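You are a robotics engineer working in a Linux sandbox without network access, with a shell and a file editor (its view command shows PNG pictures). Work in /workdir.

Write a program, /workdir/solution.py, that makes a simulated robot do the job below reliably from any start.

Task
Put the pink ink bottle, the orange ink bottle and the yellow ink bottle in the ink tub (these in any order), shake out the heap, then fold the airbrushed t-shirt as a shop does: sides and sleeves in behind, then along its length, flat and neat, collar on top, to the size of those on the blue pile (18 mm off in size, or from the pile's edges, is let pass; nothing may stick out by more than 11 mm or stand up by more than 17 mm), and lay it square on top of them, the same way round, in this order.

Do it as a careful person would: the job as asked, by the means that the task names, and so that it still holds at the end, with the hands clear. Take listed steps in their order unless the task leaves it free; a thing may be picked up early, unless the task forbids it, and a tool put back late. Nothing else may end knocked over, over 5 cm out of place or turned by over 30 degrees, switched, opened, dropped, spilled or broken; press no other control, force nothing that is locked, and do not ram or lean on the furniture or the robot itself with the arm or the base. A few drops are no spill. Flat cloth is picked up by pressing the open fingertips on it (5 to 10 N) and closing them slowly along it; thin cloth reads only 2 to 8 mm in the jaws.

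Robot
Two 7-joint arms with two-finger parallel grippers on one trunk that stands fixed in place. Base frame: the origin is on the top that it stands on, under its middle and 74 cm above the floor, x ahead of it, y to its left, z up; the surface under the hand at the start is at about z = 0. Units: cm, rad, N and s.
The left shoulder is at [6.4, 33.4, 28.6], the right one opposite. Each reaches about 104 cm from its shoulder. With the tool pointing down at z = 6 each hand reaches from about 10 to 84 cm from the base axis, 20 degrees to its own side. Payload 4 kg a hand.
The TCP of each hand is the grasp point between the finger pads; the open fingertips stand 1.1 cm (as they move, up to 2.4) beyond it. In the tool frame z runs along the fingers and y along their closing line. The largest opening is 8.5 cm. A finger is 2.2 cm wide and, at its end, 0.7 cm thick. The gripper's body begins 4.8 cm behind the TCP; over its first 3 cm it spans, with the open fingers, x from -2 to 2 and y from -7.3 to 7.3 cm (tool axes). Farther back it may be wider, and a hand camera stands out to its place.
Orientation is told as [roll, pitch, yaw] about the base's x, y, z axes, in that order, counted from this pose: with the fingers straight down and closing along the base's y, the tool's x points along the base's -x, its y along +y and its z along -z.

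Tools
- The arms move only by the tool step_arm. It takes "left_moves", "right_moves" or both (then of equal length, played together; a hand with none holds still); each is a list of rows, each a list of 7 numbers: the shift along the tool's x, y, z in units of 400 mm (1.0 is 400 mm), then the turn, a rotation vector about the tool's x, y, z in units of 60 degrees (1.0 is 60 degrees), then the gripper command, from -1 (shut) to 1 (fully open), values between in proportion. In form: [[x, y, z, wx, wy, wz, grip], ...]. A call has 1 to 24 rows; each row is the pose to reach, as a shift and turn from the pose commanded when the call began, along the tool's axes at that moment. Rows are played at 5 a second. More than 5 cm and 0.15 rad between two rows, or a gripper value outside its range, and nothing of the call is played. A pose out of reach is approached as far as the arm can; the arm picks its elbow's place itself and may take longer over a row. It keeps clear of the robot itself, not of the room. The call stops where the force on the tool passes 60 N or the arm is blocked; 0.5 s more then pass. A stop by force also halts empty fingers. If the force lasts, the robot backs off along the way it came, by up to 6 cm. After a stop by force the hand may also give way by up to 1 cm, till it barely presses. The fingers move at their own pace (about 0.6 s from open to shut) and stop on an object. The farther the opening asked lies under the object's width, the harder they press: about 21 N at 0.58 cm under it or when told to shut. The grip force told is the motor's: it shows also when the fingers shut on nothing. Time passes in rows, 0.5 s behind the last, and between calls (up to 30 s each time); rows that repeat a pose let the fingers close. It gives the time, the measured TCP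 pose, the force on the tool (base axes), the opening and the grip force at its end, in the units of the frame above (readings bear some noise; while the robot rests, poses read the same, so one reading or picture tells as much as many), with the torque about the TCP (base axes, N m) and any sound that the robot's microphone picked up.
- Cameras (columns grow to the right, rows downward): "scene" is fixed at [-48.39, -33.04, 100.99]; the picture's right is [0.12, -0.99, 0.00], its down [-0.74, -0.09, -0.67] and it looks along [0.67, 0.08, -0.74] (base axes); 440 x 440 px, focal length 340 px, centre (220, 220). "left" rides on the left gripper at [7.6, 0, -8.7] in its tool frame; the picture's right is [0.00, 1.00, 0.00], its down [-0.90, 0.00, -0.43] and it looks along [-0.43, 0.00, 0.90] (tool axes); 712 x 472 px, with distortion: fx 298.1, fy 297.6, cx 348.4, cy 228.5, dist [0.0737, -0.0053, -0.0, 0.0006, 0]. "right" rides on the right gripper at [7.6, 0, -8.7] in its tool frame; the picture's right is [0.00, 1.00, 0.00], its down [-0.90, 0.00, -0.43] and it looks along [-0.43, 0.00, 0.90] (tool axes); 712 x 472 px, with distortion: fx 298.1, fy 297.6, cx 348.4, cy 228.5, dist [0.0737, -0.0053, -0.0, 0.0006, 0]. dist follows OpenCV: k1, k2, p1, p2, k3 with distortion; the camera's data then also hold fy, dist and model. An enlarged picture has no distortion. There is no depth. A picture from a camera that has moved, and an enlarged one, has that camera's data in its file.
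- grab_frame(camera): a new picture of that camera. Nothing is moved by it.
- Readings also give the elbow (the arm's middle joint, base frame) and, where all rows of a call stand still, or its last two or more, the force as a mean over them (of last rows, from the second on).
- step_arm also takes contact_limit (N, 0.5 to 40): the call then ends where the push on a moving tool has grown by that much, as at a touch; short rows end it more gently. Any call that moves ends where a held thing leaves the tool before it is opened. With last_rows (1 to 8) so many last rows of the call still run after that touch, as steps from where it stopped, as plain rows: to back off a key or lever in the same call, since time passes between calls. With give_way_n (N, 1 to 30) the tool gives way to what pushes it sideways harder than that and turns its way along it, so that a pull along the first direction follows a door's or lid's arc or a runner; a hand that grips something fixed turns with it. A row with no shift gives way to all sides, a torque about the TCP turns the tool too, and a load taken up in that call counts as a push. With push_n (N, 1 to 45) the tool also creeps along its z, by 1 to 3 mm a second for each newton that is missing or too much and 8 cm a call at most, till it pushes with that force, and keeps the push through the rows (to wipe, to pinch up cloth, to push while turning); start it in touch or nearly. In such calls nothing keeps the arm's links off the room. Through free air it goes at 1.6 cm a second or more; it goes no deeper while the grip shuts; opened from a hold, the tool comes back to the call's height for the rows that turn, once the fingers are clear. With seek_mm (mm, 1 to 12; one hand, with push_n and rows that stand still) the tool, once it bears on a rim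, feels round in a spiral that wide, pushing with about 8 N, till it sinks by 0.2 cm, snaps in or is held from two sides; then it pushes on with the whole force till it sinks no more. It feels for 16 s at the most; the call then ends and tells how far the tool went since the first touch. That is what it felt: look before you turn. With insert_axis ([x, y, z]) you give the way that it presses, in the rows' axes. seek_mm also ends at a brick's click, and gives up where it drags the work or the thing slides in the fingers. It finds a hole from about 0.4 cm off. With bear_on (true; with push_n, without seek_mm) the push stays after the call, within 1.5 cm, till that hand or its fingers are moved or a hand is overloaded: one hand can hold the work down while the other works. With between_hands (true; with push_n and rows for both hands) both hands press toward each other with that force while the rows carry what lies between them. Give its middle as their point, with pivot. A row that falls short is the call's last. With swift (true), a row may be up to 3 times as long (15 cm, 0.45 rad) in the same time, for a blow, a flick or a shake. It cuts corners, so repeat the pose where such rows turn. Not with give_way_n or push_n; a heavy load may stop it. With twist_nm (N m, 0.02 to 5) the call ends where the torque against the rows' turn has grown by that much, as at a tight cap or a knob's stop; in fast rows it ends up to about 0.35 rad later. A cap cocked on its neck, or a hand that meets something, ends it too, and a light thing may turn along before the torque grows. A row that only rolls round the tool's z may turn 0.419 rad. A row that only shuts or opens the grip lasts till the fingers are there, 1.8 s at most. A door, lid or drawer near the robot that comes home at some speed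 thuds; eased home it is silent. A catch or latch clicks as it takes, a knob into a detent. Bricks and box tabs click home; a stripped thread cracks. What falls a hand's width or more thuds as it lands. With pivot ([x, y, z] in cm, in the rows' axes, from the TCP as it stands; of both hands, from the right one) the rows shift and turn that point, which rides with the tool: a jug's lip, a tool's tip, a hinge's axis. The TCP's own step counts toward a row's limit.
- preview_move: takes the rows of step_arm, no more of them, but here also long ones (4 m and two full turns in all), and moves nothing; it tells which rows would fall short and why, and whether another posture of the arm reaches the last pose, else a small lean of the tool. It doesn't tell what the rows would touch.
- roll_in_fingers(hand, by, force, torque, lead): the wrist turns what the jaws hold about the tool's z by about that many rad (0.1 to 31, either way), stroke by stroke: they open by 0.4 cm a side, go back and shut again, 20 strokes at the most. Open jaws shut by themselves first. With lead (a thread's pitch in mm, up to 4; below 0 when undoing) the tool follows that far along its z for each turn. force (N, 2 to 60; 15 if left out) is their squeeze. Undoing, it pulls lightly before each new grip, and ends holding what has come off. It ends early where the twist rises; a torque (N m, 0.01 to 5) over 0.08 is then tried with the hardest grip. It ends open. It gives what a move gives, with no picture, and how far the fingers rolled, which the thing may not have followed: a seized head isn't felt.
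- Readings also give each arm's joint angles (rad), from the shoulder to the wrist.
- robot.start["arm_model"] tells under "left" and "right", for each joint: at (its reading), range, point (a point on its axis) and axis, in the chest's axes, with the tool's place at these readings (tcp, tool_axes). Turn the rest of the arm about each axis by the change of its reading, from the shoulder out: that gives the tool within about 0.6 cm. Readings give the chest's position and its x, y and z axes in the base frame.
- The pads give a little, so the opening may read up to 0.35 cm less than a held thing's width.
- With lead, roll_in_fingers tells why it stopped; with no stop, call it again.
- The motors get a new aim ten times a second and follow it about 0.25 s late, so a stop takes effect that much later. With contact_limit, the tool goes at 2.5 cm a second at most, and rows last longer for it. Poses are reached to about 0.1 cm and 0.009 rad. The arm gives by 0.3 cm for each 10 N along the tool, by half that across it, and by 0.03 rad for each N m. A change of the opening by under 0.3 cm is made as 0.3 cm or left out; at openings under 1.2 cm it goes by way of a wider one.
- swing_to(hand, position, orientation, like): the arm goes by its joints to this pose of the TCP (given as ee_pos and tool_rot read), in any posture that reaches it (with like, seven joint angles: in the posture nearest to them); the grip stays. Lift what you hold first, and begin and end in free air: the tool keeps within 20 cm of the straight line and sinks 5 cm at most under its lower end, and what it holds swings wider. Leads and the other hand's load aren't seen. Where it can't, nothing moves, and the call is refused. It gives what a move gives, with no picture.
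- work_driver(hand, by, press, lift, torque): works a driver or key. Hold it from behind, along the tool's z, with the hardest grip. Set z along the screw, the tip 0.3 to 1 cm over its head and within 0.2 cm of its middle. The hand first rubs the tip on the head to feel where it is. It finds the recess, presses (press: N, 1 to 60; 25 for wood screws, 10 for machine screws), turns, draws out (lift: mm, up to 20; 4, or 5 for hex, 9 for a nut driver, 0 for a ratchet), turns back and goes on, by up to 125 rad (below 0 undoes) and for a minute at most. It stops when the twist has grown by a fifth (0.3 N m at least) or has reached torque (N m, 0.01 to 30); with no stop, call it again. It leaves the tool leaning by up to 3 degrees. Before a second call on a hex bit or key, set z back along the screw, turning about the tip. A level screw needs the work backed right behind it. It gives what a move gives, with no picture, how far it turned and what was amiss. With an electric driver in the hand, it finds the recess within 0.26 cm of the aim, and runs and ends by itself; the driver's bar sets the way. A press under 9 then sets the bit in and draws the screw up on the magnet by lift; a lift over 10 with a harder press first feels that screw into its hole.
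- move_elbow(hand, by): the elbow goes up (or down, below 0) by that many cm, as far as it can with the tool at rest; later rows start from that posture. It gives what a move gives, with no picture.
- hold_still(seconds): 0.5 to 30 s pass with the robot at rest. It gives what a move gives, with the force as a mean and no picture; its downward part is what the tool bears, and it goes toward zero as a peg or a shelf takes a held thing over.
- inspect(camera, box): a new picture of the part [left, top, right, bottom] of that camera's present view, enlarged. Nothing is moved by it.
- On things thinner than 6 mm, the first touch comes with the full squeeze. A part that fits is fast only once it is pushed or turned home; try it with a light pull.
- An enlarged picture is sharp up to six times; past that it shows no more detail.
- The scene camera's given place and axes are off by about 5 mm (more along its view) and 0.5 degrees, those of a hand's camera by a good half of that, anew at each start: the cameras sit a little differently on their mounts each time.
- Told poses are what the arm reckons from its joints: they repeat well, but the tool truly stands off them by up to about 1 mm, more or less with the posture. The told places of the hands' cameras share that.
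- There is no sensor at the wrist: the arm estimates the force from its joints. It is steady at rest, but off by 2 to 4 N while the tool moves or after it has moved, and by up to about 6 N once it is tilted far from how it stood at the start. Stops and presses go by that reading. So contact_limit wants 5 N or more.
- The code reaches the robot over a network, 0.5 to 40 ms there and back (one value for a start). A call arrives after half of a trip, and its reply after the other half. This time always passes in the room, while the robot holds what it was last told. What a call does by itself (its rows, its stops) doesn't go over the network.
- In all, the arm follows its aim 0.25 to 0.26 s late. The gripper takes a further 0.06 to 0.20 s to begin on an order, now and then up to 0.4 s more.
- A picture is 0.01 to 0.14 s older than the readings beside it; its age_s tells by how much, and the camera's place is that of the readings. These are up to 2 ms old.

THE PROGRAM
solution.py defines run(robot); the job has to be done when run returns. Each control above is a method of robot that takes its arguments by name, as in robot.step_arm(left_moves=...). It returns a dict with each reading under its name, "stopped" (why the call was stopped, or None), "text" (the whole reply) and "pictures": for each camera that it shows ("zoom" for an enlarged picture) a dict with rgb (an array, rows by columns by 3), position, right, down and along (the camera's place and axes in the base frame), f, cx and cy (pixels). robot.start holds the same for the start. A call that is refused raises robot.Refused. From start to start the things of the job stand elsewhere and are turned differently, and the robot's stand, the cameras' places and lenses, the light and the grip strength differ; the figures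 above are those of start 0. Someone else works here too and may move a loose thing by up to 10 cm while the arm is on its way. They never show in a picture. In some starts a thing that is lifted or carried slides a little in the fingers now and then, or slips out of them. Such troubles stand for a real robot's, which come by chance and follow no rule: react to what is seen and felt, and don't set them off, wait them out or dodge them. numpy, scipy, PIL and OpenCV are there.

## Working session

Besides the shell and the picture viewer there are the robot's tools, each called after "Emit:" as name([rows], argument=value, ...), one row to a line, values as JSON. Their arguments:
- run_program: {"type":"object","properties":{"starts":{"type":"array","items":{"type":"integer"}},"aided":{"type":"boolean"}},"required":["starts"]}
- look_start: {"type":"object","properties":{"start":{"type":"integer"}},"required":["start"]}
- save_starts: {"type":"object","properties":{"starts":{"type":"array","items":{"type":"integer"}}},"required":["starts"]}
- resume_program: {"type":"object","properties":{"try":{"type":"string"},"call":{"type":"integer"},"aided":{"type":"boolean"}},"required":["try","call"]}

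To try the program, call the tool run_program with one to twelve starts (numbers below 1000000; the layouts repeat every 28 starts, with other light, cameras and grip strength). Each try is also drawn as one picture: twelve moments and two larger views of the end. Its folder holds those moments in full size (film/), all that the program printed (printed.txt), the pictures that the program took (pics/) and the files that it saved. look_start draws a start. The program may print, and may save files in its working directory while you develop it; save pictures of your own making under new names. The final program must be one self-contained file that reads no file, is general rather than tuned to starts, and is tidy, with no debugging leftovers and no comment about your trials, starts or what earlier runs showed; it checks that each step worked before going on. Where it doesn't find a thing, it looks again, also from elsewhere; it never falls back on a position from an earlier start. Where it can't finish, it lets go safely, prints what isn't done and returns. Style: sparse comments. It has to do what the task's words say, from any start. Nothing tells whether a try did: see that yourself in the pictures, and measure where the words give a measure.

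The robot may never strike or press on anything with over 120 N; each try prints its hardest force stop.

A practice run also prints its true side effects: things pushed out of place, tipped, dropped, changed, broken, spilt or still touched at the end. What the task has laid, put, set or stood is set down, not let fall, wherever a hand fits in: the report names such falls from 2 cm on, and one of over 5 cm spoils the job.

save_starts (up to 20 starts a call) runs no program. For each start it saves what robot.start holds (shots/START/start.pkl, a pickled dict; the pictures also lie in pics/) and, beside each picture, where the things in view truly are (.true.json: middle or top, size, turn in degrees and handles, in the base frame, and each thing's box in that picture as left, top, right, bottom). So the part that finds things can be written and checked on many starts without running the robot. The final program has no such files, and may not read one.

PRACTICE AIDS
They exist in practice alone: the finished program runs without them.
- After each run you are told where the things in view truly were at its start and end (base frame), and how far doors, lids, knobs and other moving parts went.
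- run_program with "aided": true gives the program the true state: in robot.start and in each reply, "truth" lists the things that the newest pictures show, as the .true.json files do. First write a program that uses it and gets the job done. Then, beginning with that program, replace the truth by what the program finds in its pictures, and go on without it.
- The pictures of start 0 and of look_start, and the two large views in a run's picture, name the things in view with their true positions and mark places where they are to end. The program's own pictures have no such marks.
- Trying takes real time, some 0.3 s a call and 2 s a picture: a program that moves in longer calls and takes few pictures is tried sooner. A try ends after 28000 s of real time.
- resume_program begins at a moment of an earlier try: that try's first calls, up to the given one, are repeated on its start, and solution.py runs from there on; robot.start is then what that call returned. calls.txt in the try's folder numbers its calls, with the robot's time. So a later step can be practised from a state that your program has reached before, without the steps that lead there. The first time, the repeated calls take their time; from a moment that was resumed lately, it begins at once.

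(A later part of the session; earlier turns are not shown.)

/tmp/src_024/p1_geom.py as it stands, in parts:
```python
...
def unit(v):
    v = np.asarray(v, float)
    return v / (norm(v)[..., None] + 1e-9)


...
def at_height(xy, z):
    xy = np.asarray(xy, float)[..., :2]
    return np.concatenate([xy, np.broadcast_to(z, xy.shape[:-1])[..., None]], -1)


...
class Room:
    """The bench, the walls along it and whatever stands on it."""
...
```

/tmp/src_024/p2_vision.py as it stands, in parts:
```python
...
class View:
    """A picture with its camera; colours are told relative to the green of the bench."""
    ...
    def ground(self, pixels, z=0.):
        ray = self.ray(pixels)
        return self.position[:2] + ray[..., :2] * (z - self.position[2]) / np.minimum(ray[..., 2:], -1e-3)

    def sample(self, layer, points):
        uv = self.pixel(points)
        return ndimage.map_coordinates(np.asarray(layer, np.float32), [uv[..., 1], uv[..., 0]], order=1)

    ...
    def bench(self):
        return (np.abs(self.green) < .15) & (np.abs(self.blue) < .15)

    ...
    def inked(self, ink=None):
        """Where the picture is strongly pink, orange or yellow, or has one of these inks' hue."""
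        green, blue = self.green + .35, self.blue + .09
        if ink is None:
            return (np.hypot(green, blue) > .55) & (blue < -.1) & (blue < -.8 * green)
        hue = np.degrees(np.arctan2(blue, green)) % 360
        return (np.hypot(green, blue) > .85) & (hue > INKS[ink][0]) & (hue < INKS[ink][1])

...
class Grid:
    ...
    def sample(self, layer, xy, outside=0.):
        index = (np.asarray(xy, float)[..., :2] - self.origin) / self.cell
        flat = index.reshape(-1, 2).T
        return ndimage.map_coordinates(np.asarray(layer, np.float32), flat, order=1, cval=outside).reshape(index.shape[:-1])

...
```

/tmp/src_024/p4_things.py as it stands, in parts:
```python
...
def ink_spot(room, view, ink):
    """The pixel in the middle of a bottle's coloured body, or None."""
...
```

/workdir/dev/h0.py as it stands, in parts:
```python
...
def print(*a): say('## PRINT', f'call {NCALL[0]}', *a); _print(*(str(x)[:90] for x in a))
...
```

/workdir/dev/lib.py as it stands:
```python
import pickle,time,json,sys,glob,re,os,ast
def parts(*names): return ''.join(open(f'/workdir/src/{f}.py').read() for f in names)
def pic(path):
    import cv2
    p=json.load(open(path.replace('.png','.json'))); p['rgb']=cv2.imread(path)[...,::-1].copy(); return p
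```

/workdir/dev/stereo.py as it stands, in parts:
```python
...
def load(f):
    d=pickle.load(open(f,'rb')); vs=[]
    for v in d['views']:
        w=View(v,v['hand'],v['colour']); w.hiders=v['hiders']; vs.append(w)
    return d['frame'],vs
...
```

```bash
cd /workdir; ls runs | tr '\n' ' '; echo; ls runs/007_start13 runs/007_start13/pics | tr '\n' ' '; grep -v "^\[.*grab" runs/007_start13/log.txt | cut -c1-190 | sed -n 14,70p; cat dev/m.py
```

```text
003_start0 004_start0 004_start1 004_start10 004_start13 004_start14 004_start17 004_start2 004_start20 004_start3 004_start5 004_start7 004_start9 005_start0 005_start1 005_start13 005_start14 005_start17 005_start2 005_start20 005_start24 005_start3 005_start4 005_start5 005_start8 006_start1 006_start5 006_start8 007_start0 007_start1 007_start13 007_start14 007_start17 007_start2 007_start20 007_start24 007_start3 007_start4 007_start5 007_start8 008_start0 008_start1 008_start13 008_start14 008_start17 008_start2 008_start20 008_start24 008_start3 008_start4 008_start5 008_start8 009_start10 009_start11 009_start12 009_start15 009_start16 009_start18 009_start19 009_start21 009_start22 009_start6 009_start7 009_start9 010_start6 011_start12 012_start24 013_start24 014_start24 015_start24 016_start24 017_start24 018_start24 019_start24 020_start24 021_start24 022_start24 023_start24 024_start24 025_start24 
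runs/007_start13: calls.txt film film.png log.txt pics printed.txt room.pkl solution.py x01.pkl x01_look.png x02_hang.png x03.pkl x03_look.png x04_hang.png x05.pkl x05_look.png x06_hang.png x07.pkl x07_look.png x08_hang.png x09.pkl x09_look.png x10_hang.png x11.pkl x11_look.png  runs/007_start13/pics: 000_left.json 000_left.png 000_right.json 000_right.png 000_scene.json 000_scene.png 003_left.json 003_left.png 004_right.json 004_right.png 006_right.json 006_right.png 009_left.json 009_left.png 017_left.json 017_left.png 020_right.json 020_right.png 024_right.json 024_right.png 027_left.json 027_left.png 034_left.json 034_left.png 039_left.json 039_left.png 041_left.json 041_left.png 047_left.json 047_left.png 053_left.json 053_left.png 057_right.json 057_right.png 068_right.json 068_right.png 073_left.json 073_left.png 076_left.json 076_left.png 077_scene.json 077_scene.png 080_left.json 080_left.png 089_scene.json 089_scene.png 094_left.json 094_left.png 095_scene.json 095_scene.png 097_left.json 097_left.png 099_left.json 099_left.png 108_scene.json 108_scene.png 113_left.json 113_left.png 114_scene.json 114_scene.png 117_right.json 117_right.png 126_scene.json 126_scene.png 132_left.json 132_left.png 133_scene.json 133_scene.png 136_left.json 136_left.png 146_scene.json 146_scene.png 160_left.json 160_left.png 161_scene.json 161_scene.png 165_left.json 165_left.png 175_scene.json 175_scene.png 180_left.json 180_left.png 181_scene.json 181_scene.png 183_right.json 183_right.png [19 t=52.5 R=85] step 7  |l [41.2, 22.03, 20.08] F[-0.8, -0.5, -1.6] w8.5 
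[21 t=54.3 R=89] step 6  |l [41.21, 22.19, 6.91] F[-0.2, -0.9, -1.0] w5.98 
[22 t=56.0 R=91] step 4  |l [41.2, 22.19, 6.97] F[-0.6, -1.0, 0.2] w3.53 
[23 t=57.1 R=92] step 3  |l [41.18, 22.27, 20.36] F[-0.5, 0.0, -1.2] w3.53 
[24 t=63.7 R=104] step 20  |r [48.5, 10.83, 71.94] F[-0.6, 2.2, -1.9] w8.5 
[25 t=65.3 R=106] step 5  |l [32.22, 3.36, 20.36] F[1.5, -0.7, -1.9] w3.53 
[27 t=66.5 R=109] step 3  |l [32.09, 3.16, 9.89] F[0.2, 0.7, -1.6] w3.53 
[28 t=68.7 R=112] step 11 {'contact_limit': 6} |l [32.05, 3.21, 7.4] F[-0.3, -0.4, -0.7] w3.53 STOP stopped in row 8 (left hand): the force on the tool changed by as much as was asked; the c
[29 t=71.8 R=115] step 9  |l [32.1, 3.19, 20.38] F[-0.5, 0.2, -0.1] w8.47 
[31 t=73.8 R=118] step 5  |l [31.56, 24.1, 20.02] F[0.1, -0.9, -0.7] w8.47 
[33 t=75.6 R=121] step 6  |l [31.93, 24.12, 6.95] F[-0.2, 0.7, -0.9] w5.98 
[34 t=77.3 R=123] step 4  |l [31.93, 24.11, 6.97] F[0.0, 0.8, -0.7] w3.46 
[35 t=78.4 R=125] step 3  |l [31.88, 24.08, 20.46] F[-0.7, 0.9, -2.5] w3.46 
[36 t=80.8 R=128] step 5  |l [27.55, 7.14, 20.43] F[-0.3, 0.0, -2.6] w3.46 
[38 t=82.9 R=132] step 3  |l [27.54, 7.15, 9.87] F[-1.3, -0.5, -0.4] w3.46 
[39 t=85.0 R=136] step 11 {'contact_limit': 6} |l [27.56, 7.21, 7.39] F[0.2, 0.6, 0.1] w3.46 STOP stopped in row 8 (left hand): the force on the tool changed by as much as was asked; the com
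[40 t=88.5 R=140] step 9  |l [27.51, 7.22, 20.39] F[0.0, -1.1, -0.9] w8.5 
[42 t=92.9 R=147] step 8  |l [39.97, 33.03, 38.06] F[-0.9, 0.4, -0.8] w8.5 
[43 t=96.8 R=151] step 13  |r [21.72, 20.67, 19.91] F[-1.2, 0.1, 1.6] w8.5 
[45 t=98.5 R=155] swin  {'hand': 'right'} |r [21.69, 20.66, 19.99] F[0.4, 1.2, -0.1] w8.5 
[46 t=100.2 R=156] step 6  |r [22.16, 20.67, 7.0] F[0.2, 2.0, 1.5] w5.98 
[47 t=101.9 R=158] step 4  |r [22.11, 20.68, 7.02] F[-0.5, 1.0, -0.6] w3.53 
[48 t=103.1 R=160] step 3  |r [22.1, 20.71, 20.46] F[0.9, 0.7, 0.5] w2.42 STOP stopped in row 3 (right hand): the held thing left the tool; the commanded pose is now the measured one
[49 t=104.0 R=161] step 1  |r [22.07, 20.71, 17.93] F[0.6, 2.1, -0.1] w0.0 
[50 t=108.9 R=166] step 22 {'contact_limit': 7} |r [22.11, 20.73, 7.04] F[-1.5, -0.4, 1.0] w0.0 
[51 t=111.6 R=170] step 7  |r [22.14, 20.72, 18.97] F[-0.1, 1.6, -0.9] w8.47 
[52 t=113.7 R=172] step 7  |r [24.77, 15.46, 26.0] F[0.2, 1.3, -0.5] w8.47 
[54 t=116.4 R=177] step 5  |r [36.06, -2.16, 26.07] F[-0.5, 2.1, -1.0] w8.47 
[55 t=118.9 R=179] swin  {'hand': 'right'} |r [36.08, -2.14, 26.06] F[-0.9, 2.3, 0.6] w8.47 
[56 t=122.4 R=183] step 14  |l [39.32, 26.13, 50.06] F[-1.3, 1.4, -1.2] w8.5 
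## BOTTLES FAILED no hand can move the bottles
## BOTTLES DONE R=185 57
[58 t=130.8 R=201] step 16  |l [-3.82, 74.94, 37.96] F[-0.7, -0.2, -0.5] w8.5 
## LOOK 1 call 60 area 348 score 27 print 0 frame [-12.17  68.51   0.49] {'own_corners': [[-13.1, 80.1, 0.2], [-7.0, 75.6, 0.1], [-5.2, 66.2, 0.8], [-12.9, 71.8, 1.3]], 'neck': [-5.1, 65.3, 
[61 t=134.0 R=208] step 8  |l [-6.73, 86.91, 11.17] F[0.4, -1.0, -0.2] w4.03 
[62 t=137.7 R=231] swin  {'hand': 'left'} |l [-6.82, 86.82, 11.25] F[-0.8, -0.6, -0.4] w4.03 
[64 t=138.9 R=241] step 3  |l [-6.89, 86.7, 3.41] F[-1.1, -0.1, 0.8] w4.03 
[65 t=140.2 R=258] step 4 {'push_n': 7} |l [-6.86, 86.73, 2.93] F[0.0, -1.3, 4.9] w4.03 
[66 t=148.1 R=369] step 11  |l [-6.75, 86.93, 2.96] F[0.7, -1.5, 9.7] w0.77 
[67 t=148.8 R=379] step 1  |l [-6.9, 86.65, 3.86] F[-1.0, -0.3, -1.2] w0.63 
## R=379 thin? [-6.14 88.57] 0.63
[68 t=152.6 R=424] step 16  |l [-4.26, 78.0, 54.22] F[-0.2, -1.1, -0.9] w0.59 
[69 t=155.6 R=454] step 8 {'swift': True} |l [-4.32, 78.04, 54.17] F[0.9, -0.5, -1.1] w0.59 
[71 t=160.2 R=505] step 20  |l [30.88, 36.01, 2.93] F[-3.9, 4.4, 11.0] w0.45 
[72 t=164.6 R=547] step 8  |l [30.98, 35.95, 11.9] F[0.4, 0.4, -1.3] w8.5 
[73 t=167.6 R=551] step 10  |l [11.8, 66.55, 37.84] F[-0.9, 0.0, -1.0] w8.5 
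[76 t=172.0 R=558] step 14  |l [29.74, 57.4, 49.91] F[0.6, 0.4, -0.8] w8.5 
## LOOK 3 call 77 area 427 score 27 print 0 frame [50.54 67.05 -2.72] {'own_corners': [[22.6, 53.6, 0.4], [19.3, 51.1, 1.7], [17.8, 49.9, 0.1], [12.1, 53.4, 0.1]], 'neck': [15.7, 43.1, 0.9],
## R=561 did line
[78 t=176.0 R=565] step 10  |l [12.93, 52.61, 11.33] F[-0.5, 0.4, -0.7] w4.03 
[80 t=177.2 R=570] step 3  |l [13.05, 52.64, 3.54] F[-0.7, 0.4, -0.3] w4.03 
[81 t=178.5 R=582] step 4 {'push_n': 7} |l [13.13, 52.34, 2.59] F[-0.2, 0.3, -0.3] w4.03 
[82 t=192.0 R=695] step 12  |l [12.87, 52.68, 2.63] F[-1.1, -0.5, 5.9] w0.45 
[83 t=192.7 R=702] step 1  |l [12.96, 52.66, 3.92] F[-0.2, -0.9, -0.3] w0.45 
## R=702 thin? [12.59 53.93] 0.45
[84 t=197.4 R=748] step 21  |l [12.42, 70.79, 64.81] F[-1.4, -0.6, -0.3] w0.45 
[85 t=200.5 R=774] step 8 {'swift': True} |l [12.44, 70.73, 64.87] F[0.3, 0.8, -1.6] w0.45 
import cv2,numpy as np,sys
ims=[cv2.resize(cv2.imread(f'/workdir/runs/{a.split(":")[0]}/x{int(a.split(":")[1]):02d}_look.png'),(200,200),interpolation=cv2.INTER_AREA) for a in sys.argv[2:]]
n=int(sys.argv[1]); ims+=[0*ims[0]]*(-len(ims)%n); cv2.imwrite('/tmp/a.png',np.vstack([np.hstack(ims[i:i+n]) for i in range(0,len(ims),n)]))
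```

```bash
cd /workdir; python - <<'E'
import cv2, numpy as np
a=cv2.imread('runs/007_start13/pics/053_left.png'); b=cv2.imread('runs/007_start13/pics/057_right.png')
import glob
print(sorted(glob.glob('runs/007_start13/pics/05*.png')))
cv2.imwrite('/tmp/a.png',np.hstack([a,b]))
E
cat runs/007_start13/calls.txt | sed -n 48,60p | cut -c1-150; python - <<'E'
import json,glob
f=sorted(glob.glob('/workdir/shots/13/**/*.true.json',recursive=True)); print(f)
for t in json.load(open(f[0]))if isinstance(json.load(open(f[0])),list) else json.load(open(f[0])).values():
    print(str(t)[:600])
E
```

```text
['runs/007_start13/pics/053_left.png', 'runs/007_start13/pics/057_right.png']
48 103.1 s step_arm
49 104.0 s step_arm
50 108.9 s step_arm
51 111.6 s step_arm
52 113.7 s step_arm
53 113.7 s grab_frame
54 116.4 s step_arm
55 118.9 s swing_to
56 122.4 s step_arm
57 122.4 s grab_frame
58 130.8 s step_arm
59 130.8 s grab_frame
60 130.8 s grab_frame
['/workdir/shots/13/pics/000_left.true.json', '/workdir/shots/13/pics/000_right.true.json', '/workdir/shots/13/pics/000_scene.true.json']
0.0
[{'name': 'pink ink bottle', 'centre': [41.2, 22.3, 5.0], 'size': [3.6, 3.6, 9.9], 'yaw': 52.0, 'tilt': 0, 'foot_top_z': [0.0, 9.9], 'box': [183, 165, 240, 212]}, {'name': 'ink tub inside', 'top': [30.1, 7.1, 0.4], 'size': [14.0, 12.0], 'yaw': 84.0}, {'name': 'orange ink bottle', 'centre': [31.7, 24.2, 5.0], 'size': [3.6, 3.6, 9.9], 'yaw': 60.0, 'tilt': 0, 'foot_top_z': [0.0, 9.9], 'box': [177, 87, 242, 127]}, {'name': 'yellow ink bottle', 'centre': [21.9, 20.8, 5.0], 'size': [3.6, 3.6, 9.9], 'yaw': 125.0, 'tilt': 0, 'foot_top_z': [0.0, 9.9], 'box': [99, -26, 195, 25]}, {'name': 'airbrushed t-
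```

View /tmp/a.png

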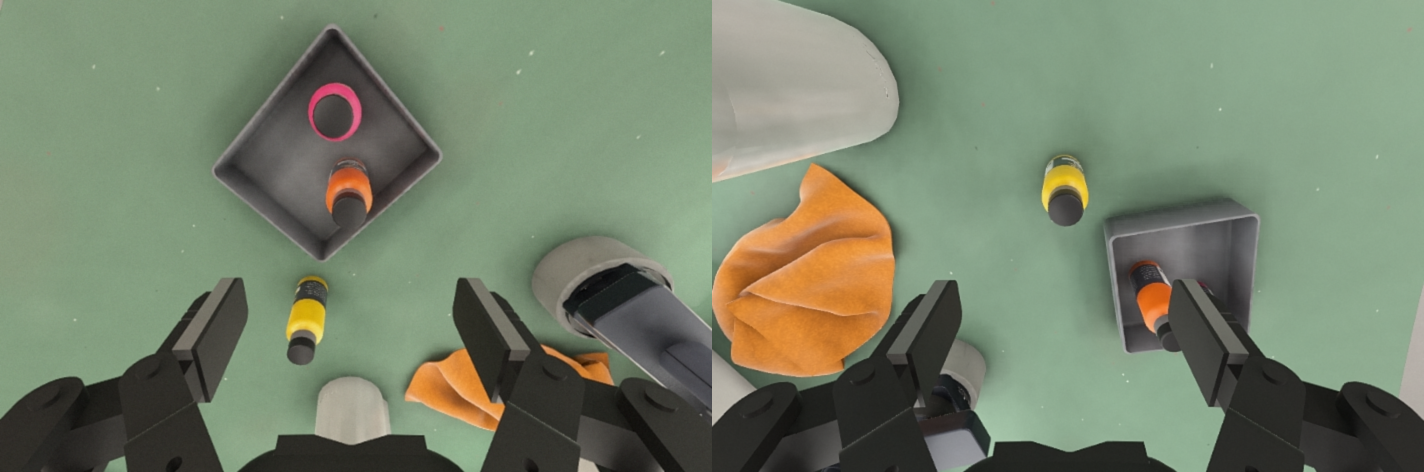

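```bash
cd /workdir; cat dev/rep.py | head -50; cat runs/007_start13/pics/053_left.json; echo; cat runs/007_start13/pics/057_right.json; echo; grep -n "def find_bottle" -A32 runs/007_start13/solution.py | head -50; cat runs/007_start13/printed.txt | tail -30 | cut -c1-250
```

```text
"""replay of logged looks"""
import sys; sys.path.insert(0,'/workdir/dev')
from lib import *
def note(*a):
    if os.environ.get('N'): print('  note',*a)
exec(parts(*sorted(f[:-3] for f in os.listdir('/workdir/src') if f.endswith('.py')))); exec(open('/workdir/dev/off.py').read())
np.set_printoptions(precision=1,suppress=True,linewidth=200)
def shirt_of(d):
    g=Grid(d['outline'],20,.3); m=cv2.fillPoly(np.zeros(g.xy.shape[:2],np.uint8),[np.round((d['outline']-g.origin)/g.cell)[:,::-1].astype(np.int32)],1)>0
    sh=Shirt.__new__(Shirt); Shape.__init__(sh,g,m); sp=product(*(np.arange(a,b,2.) for a,b in zip(sh.outline.min(0),sh.outline.max(0)))); sh.samples=sp[sh.depth(sp)>0]; sh.printed=d['printed']; return sh
def looks(run,s):
    for f in sorted(glob.glob(f'/workdir/runs/{run}_start{s}/x[0-9]*.pkl')):
        d=pickle.load(open(f,'rb')); d['name']=f'{s}.{int(os.path.basename(f)[1:3])}'; d['png']=f.replace('.pkl','_look.png'); yield d
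def folder(run,s):
    class R: start=pickle.load(open(f'/workdir/shots/{s%28}/start.pkl','rb'))
    rig=Rig(R); d=pickle.load(open(f'/workdir/runs/{run}_start{s}/room.pkl' if run else f'/workdir/rooms/{s}.pkl','rb')); T={}
    for k,v in d.items():
        o=(Block if 'frame' in v else Lump).__new__(Block if 'frame' in v else Lump); o.__dict__.update(v); T[k]=o
    b=T.pop('bench'); side=np.sign(to_local(b.frame,T['heap'].xy)[1]); rig.room=room=Room(b,[side]); room.things.update(T)
    for i,k in zip(INKS,TUB_SPOTS): room.things[i]=standing(to_world(room.things['tub'].frame,k))
    heap=room.things['heap'].xy; l=heading(b.frame[2]); l=l*np.sign((heap-b.xy)@l); n=perp(heading(b.frame[2]))*side; o=b.xy+l*b.size[0]/2+n*b.size[1]/2
    rig.W=lambda a,bb:o-a*l-bb*n; rig.tab=lambda p:np.stack([(o-np.asarray(p)[...,:2])@l,(o-np.asarray(p)[...,:2])@n],-1); rig.l=l
    Folder.look=lambda s,*n:None; Folder.see_pile=lambda s,*a:s.room.things['pile']
    return rig,Folder(rig)
def overlay(d,m=None,marks=(),text='',cell=240):
    im=cv2.imread(d['png'])[...,::-1].copy(); c=(d['outline'].max(0)+d['outline'].min(0))/2; n=im.shape[0]
    im=cv2.medianBlur(im,5)
    def dot(p,col,r=0): i=n-1-((np.array(p[:2])-c+36)/.3).round().astype(int); cv2.circle(im,(int(i[1]),int(i[0])),r,col,-1)
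    if m is not None:
        for p,f in zip(to_world(m.frame,PATTERN.outline),m.fits): dot(p,(0,255,0) if f>.5 else (255,255,255),int(f>.5))
    t=d['truth']
    if t:
        for k,p in enumerate(t['own_corners']+[t['neck']]): dot(p,[(0,0,0),(0,0,0),(255,255,0),(255,255,0),(255,0,255)][k],2)
    for p in marks: dot(p,(255,0,0),4)
    im[:15]=0; cv2.putText(im,d['name']+' '+text,(2,11),0,.4,(255,255,0),1); return im
{"position": [32.3, 1.28, 29.08], "right": [-0.7705, -0.6375, -0.0001], "down": [-0.5759, 0.6959, 0.429], "along": [-0.2734, 0.3306, -0.9033], "f": 298.1, "cx": 348.4, "cy": 228.5, "fy": 297.6, "dist": [0.0737, -0.0053, -0.0, 0.0006, 0], "model": "radial", "age_s": 0.037}
{"position": [23.8, 28.03, 28.63], "right": [0.9606, -0.2777, 0.0006], "down": [-0.251, -0.8671, 0.4303], "along": [-0.1189, -0.4135, -0.9028], "f": 298.1, "cx": 348.4, "cy": 228.5, "fy": 297.6, "dist": [0.0737, -0.0053, -0.0, 0.0006, 0], "model": "radial", "age_s": 0.023}
993:def find_bottle(rig, ink, near):
994-    """Looks for a bottle from two sides, which tells whether it stands or lies."""
995-    room, sightings, posts = rig.room, [], []
996-    for reach in (10, 10, 22, 40, 40):
997-        points = at_height(near + reach * product([-1, 0, 1], [-1, 0, 1]), 3.)
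998-        view = rig.look(points[room.bench.distance(points) < 3], avoid=posts, apart=28.)
999-        posts.append(view.post)
1000-        pixel = ink_spot(room, view, ink)
1001-        if pixel is not None:
1002-            sightings.append((view, pixel))
1003-            near = view.ground(pixel, 4.)
1004-        if len(sightings) == 2:
1005-            break
1006-    else:
1007-        raise Failed(f'the {ink} bottle is not in sight')
1008-    views = [view for view, _ in sightings]
1009-    spread = [norm(np.subtract(*(view.ground(pixel, z) for view, pixel in sightings))) for z in (2.6, 6.2)]
1010-    if spread[1] < spread[0]:
1011-        spot_bottles(room, views, [ink])
1012-        return
1013-    body = np.mean([view.ground(pixel, 2.6) for view, pixel in sightings], 0)
1014-    turns = np.arange(72) * np.pi / 36
1015-    inside, outside = product(np.arange(-5.4, 3.3, .6), [-1.2, 0, 1.2]), product(np.arange(-5.4, 5.6, 1.), [-2.5, 2.5])
1016-    frames = at_height(np.broadcast_to(body, (72, 2)), turns)[:, None]
1017-    score = sum(sign * view.sample(view.bench(), at_height(to_world(frames, local), BOTTLE_RADIUS)).mean(1)
1018-                for view in views for sign, local in ((-1, inside), (1, np.vstack([outside, [[5., 0]] * 6]))))
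1019-    turn = angle((np.exp(20 * (score - score.max()))[:, None] * heading(turns)).sum(0))
1020-    room.things[ink] = Block([*body - heading(turn), turn], [BOTTLE_HEIGHT - 2, 1.6], 2 * BOTTLE_RADIUS, 1.)
1021-
1022-
1023-def find_tub_again(rig, view=None):
1024-    """Updates the tub's place, with the bottles in it; returns how far it has moved."""
1025-    room = rig.room
Looking for the bottle again: stopped in row 3 (right hand): the held thing left the tool; the commanded pose is now the measured one
time up
```

```bash
cd /workdir; cat dev/lib.py dev/off.py; cat > /tmp/t1.py <<'E'
import sys; sys.path.insert(0,'/workdir/dev')
from lib import *
exec(parts('p1_geom','p2_vision','p3_rig','p4_things'))
def V(p,hand):
    d=json.load(open(p+'.json')); d['rgb']=cv2.imread(p+'.png')[...,::-1]; return View(d,hand)
np.set_printoptions(precision=2,suppress=True,linewidth=200)
vs=[V('runs/007_start13/pics/053_left','left'),V('runs/007_start13/pics/057_right','right')]
d=pickle.load(open('rooms/13.pkl','rb')); T={}
for k,v in d.items():
    o=(Block if 'frame' in v else Lump).__new__(Block if 'frame' in v else Lump); o.__dict__.update(v); T[k]=o
room=Room(T.pop('bench'),[1]); room.things.update(T)
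px=[ink_spot(room,v,'yellow') for v in vs]; print(px)
for z in (2.6,4,5,6.2,7): print(z,[v.ground(p,z) for v,p in zip(vs,px)])
v=vs[0]; xy=np.array([22.1,20.7]); near=xy+1.8*unit(v.position[:2]-xy)
for z in np.arange(0,11,.5): p=at_height(near,z)[None]; print(z, v.sample(v.inked('yellow'),p), v.sample(v.light,p), v.sample(v.bench(),p))
cv2.imwrite('/tmp/a.png',cv2.resize(v.rgb[265:375,270:345,::-1],None,fx=4,fy=4,interpolation=cv2.INTER_CUBIC))
E
python /tmp/t1.py
```

```text
import pickle,time,json,sys,glob,re,os,ast
def parts(*names): return ''.join(open(f'/workdir/src/{f}.py').read() for f in names)
def pic(path):
    import cv2
    p=json.load(open(path.replace('.png','.json'))); p['rgb']=cv2.imread(path)[...,::-1].copy(); return p
"""offline loading of run 005 pictures, with approximate hiders"""
import sys; sys.path.insert(0,'/workdir/dev')
from lib import *
def hand_state(p):
    A=np.array([p[k] for k in ('right','down','along')]).T@CAMERA_AXES
    tcp=np.array(p['position'])-A@CAMERA_AT
    lean=unit(A[:2,2])*np.arccos(np.clip(-A[2,2],-1,1)); yaw=angle((rot(-lean[1],lean[0],0)@A)[:2,0])
    return state(tcp,tcp[2],yaw,lean)
def load(run,upto=1e9):
    out=[];S={};col={}
    for h in HANDS: S[h]=hand_state(pic(f'{run}/pics/000_{h}.png'))
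    last=None
    calls=[0,0,0]+[int(l.split()[0]) for l in open(f'{run}/calls.txt') if 'grab' in l or 'inspect' in l]
    for n,f in zip(calls,sorted(glob.glob(f'{run}/pics/*.png'),key=lambda f:int(os.path.basename(f).split('_')[0]))):
        c=os.path.basename(f)[:-4].split('_')[1]
        if int(n)>upto: break
        p=pic(f)
        if c in HANDS: S[c]=hand_state(p)
        if c=='zoom': c=last
        else: last=c
        v=View(p,c if c in HANDS else None,col.get(c)); col[c]=v.bench_colour
        hid=[MAST,[[-2,0,6,8.5]]]
        for h in HANDS:
            b=np.column_stack([posture(h,S[h])[1],BALL_RADII]); hid+=[b[:5] if h==c else b,[[*SHOULDER[h][:2],z,5.8] for z in range(2,27,6)]]
        v.hiders=np.concatenate(hid); v.n=int(n); v.name=os.path.basename(f)[:-4]; v.state=S.get(c); out.append(v)
    return out
def survey_views(run):
    log=open(f'{run}/log.txt').read(); n=int(re.findall(r'\[(\d+) t=',log[:log.index('BENCH')])[-1])
    return load(run,n)
def show(path,layers,cols,k=1):
    L=[np.repeat(l[...,None],3,-1) if l.ndim==2 else l for l in layers]; L=[np.clip(l,0,255).astype(np.uint8) for l in L]
    h=max(l.shape[0] for l in L); w=max(l.shape[1] for l in L); L=[np.pad(l,((0,h-l.shape[0]+2),(0,w-l.shape[1]+2),(0,0)),constant_values=90) for l in L]
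    while len(L)%cols: L.append(0*L[0])
    im=np.vstack([np.hstack(L[i:i+cols]) for i in range(0,len(L),cols)])
    cv2.imwrite(path,cv2.resize(im[...,::-1],None,fx=k,fy=k,interpolation=cv2.INTER_AREA if k<1 else cv2.INTER_NEAREST))
S5=[0,1,8,17,5,4,3,20,13,2,24,14]
[array([306.45, 315.74]), array([352.94, 181.98])]
2.6 [array([20.96, 22.44]), array([22.05, 20.45])]
4 [array([21.56, 21.32]), array([22.15, 20.86])]
5 [array([21.99, 20.52]), array([22.21, 21.15])]
6.2 [array([22.5 , 19.56]), array([22.29, 21.5 ])]
7 [array([22.85, 18.92]), array([22.35, 21.73])]
0.0 [0.] [4.5] [0.]
0.5 [1.] [4.5] [0.]
1.0 [1.] [4.34] [0.]
1.5 [0.] [4.11] [0.]
2.0 [0.] [4.3] [0.]
2.5 [0.] [4.28] [0.]
3.0 [0.] [4.41] [0.]
3.5 [0.] [4.39] [0.]
4.0 [0.] [4.04] [0.]
4.5 [1.] [4.62] [0.]
5.0 [1.] [4.47] [0.]
5.5 [1.] [4.42] [0.]
6.0 [1.] [4.46] [0.]
6.5 [1.] [4.45] [0.]
7.0 [1.] [4.47] [0.]
7.5 [1.] [4.86] [0.]
8.0 [1.] [5.09] [0.]
8.5 [0.84] [4.96] [0.]
9.0 [0.] [4.67] [0.]
9.5 [0.] [4.13] [0.]
10.0 [0.] [3.72] [0.]
10.5 [0.] [4.37] [0.]
```

View /tmp/a.png

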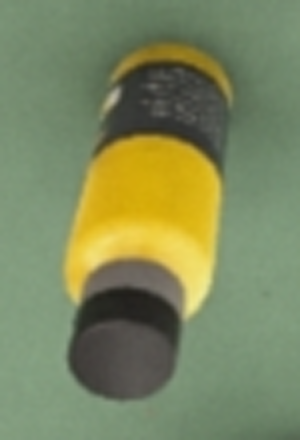

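```bash
cd /workdir; python - <<'E'
import cv2, numpy as np
a=cv2.imread('runs/007_start13/pics/068_right.png'); b=cv2.imread('runs/007_start13/pics/073_left.png')
cv2.imwrite('/tmp/a.png',np.hstack([a,b]))
E
```

```text
(no output)
```

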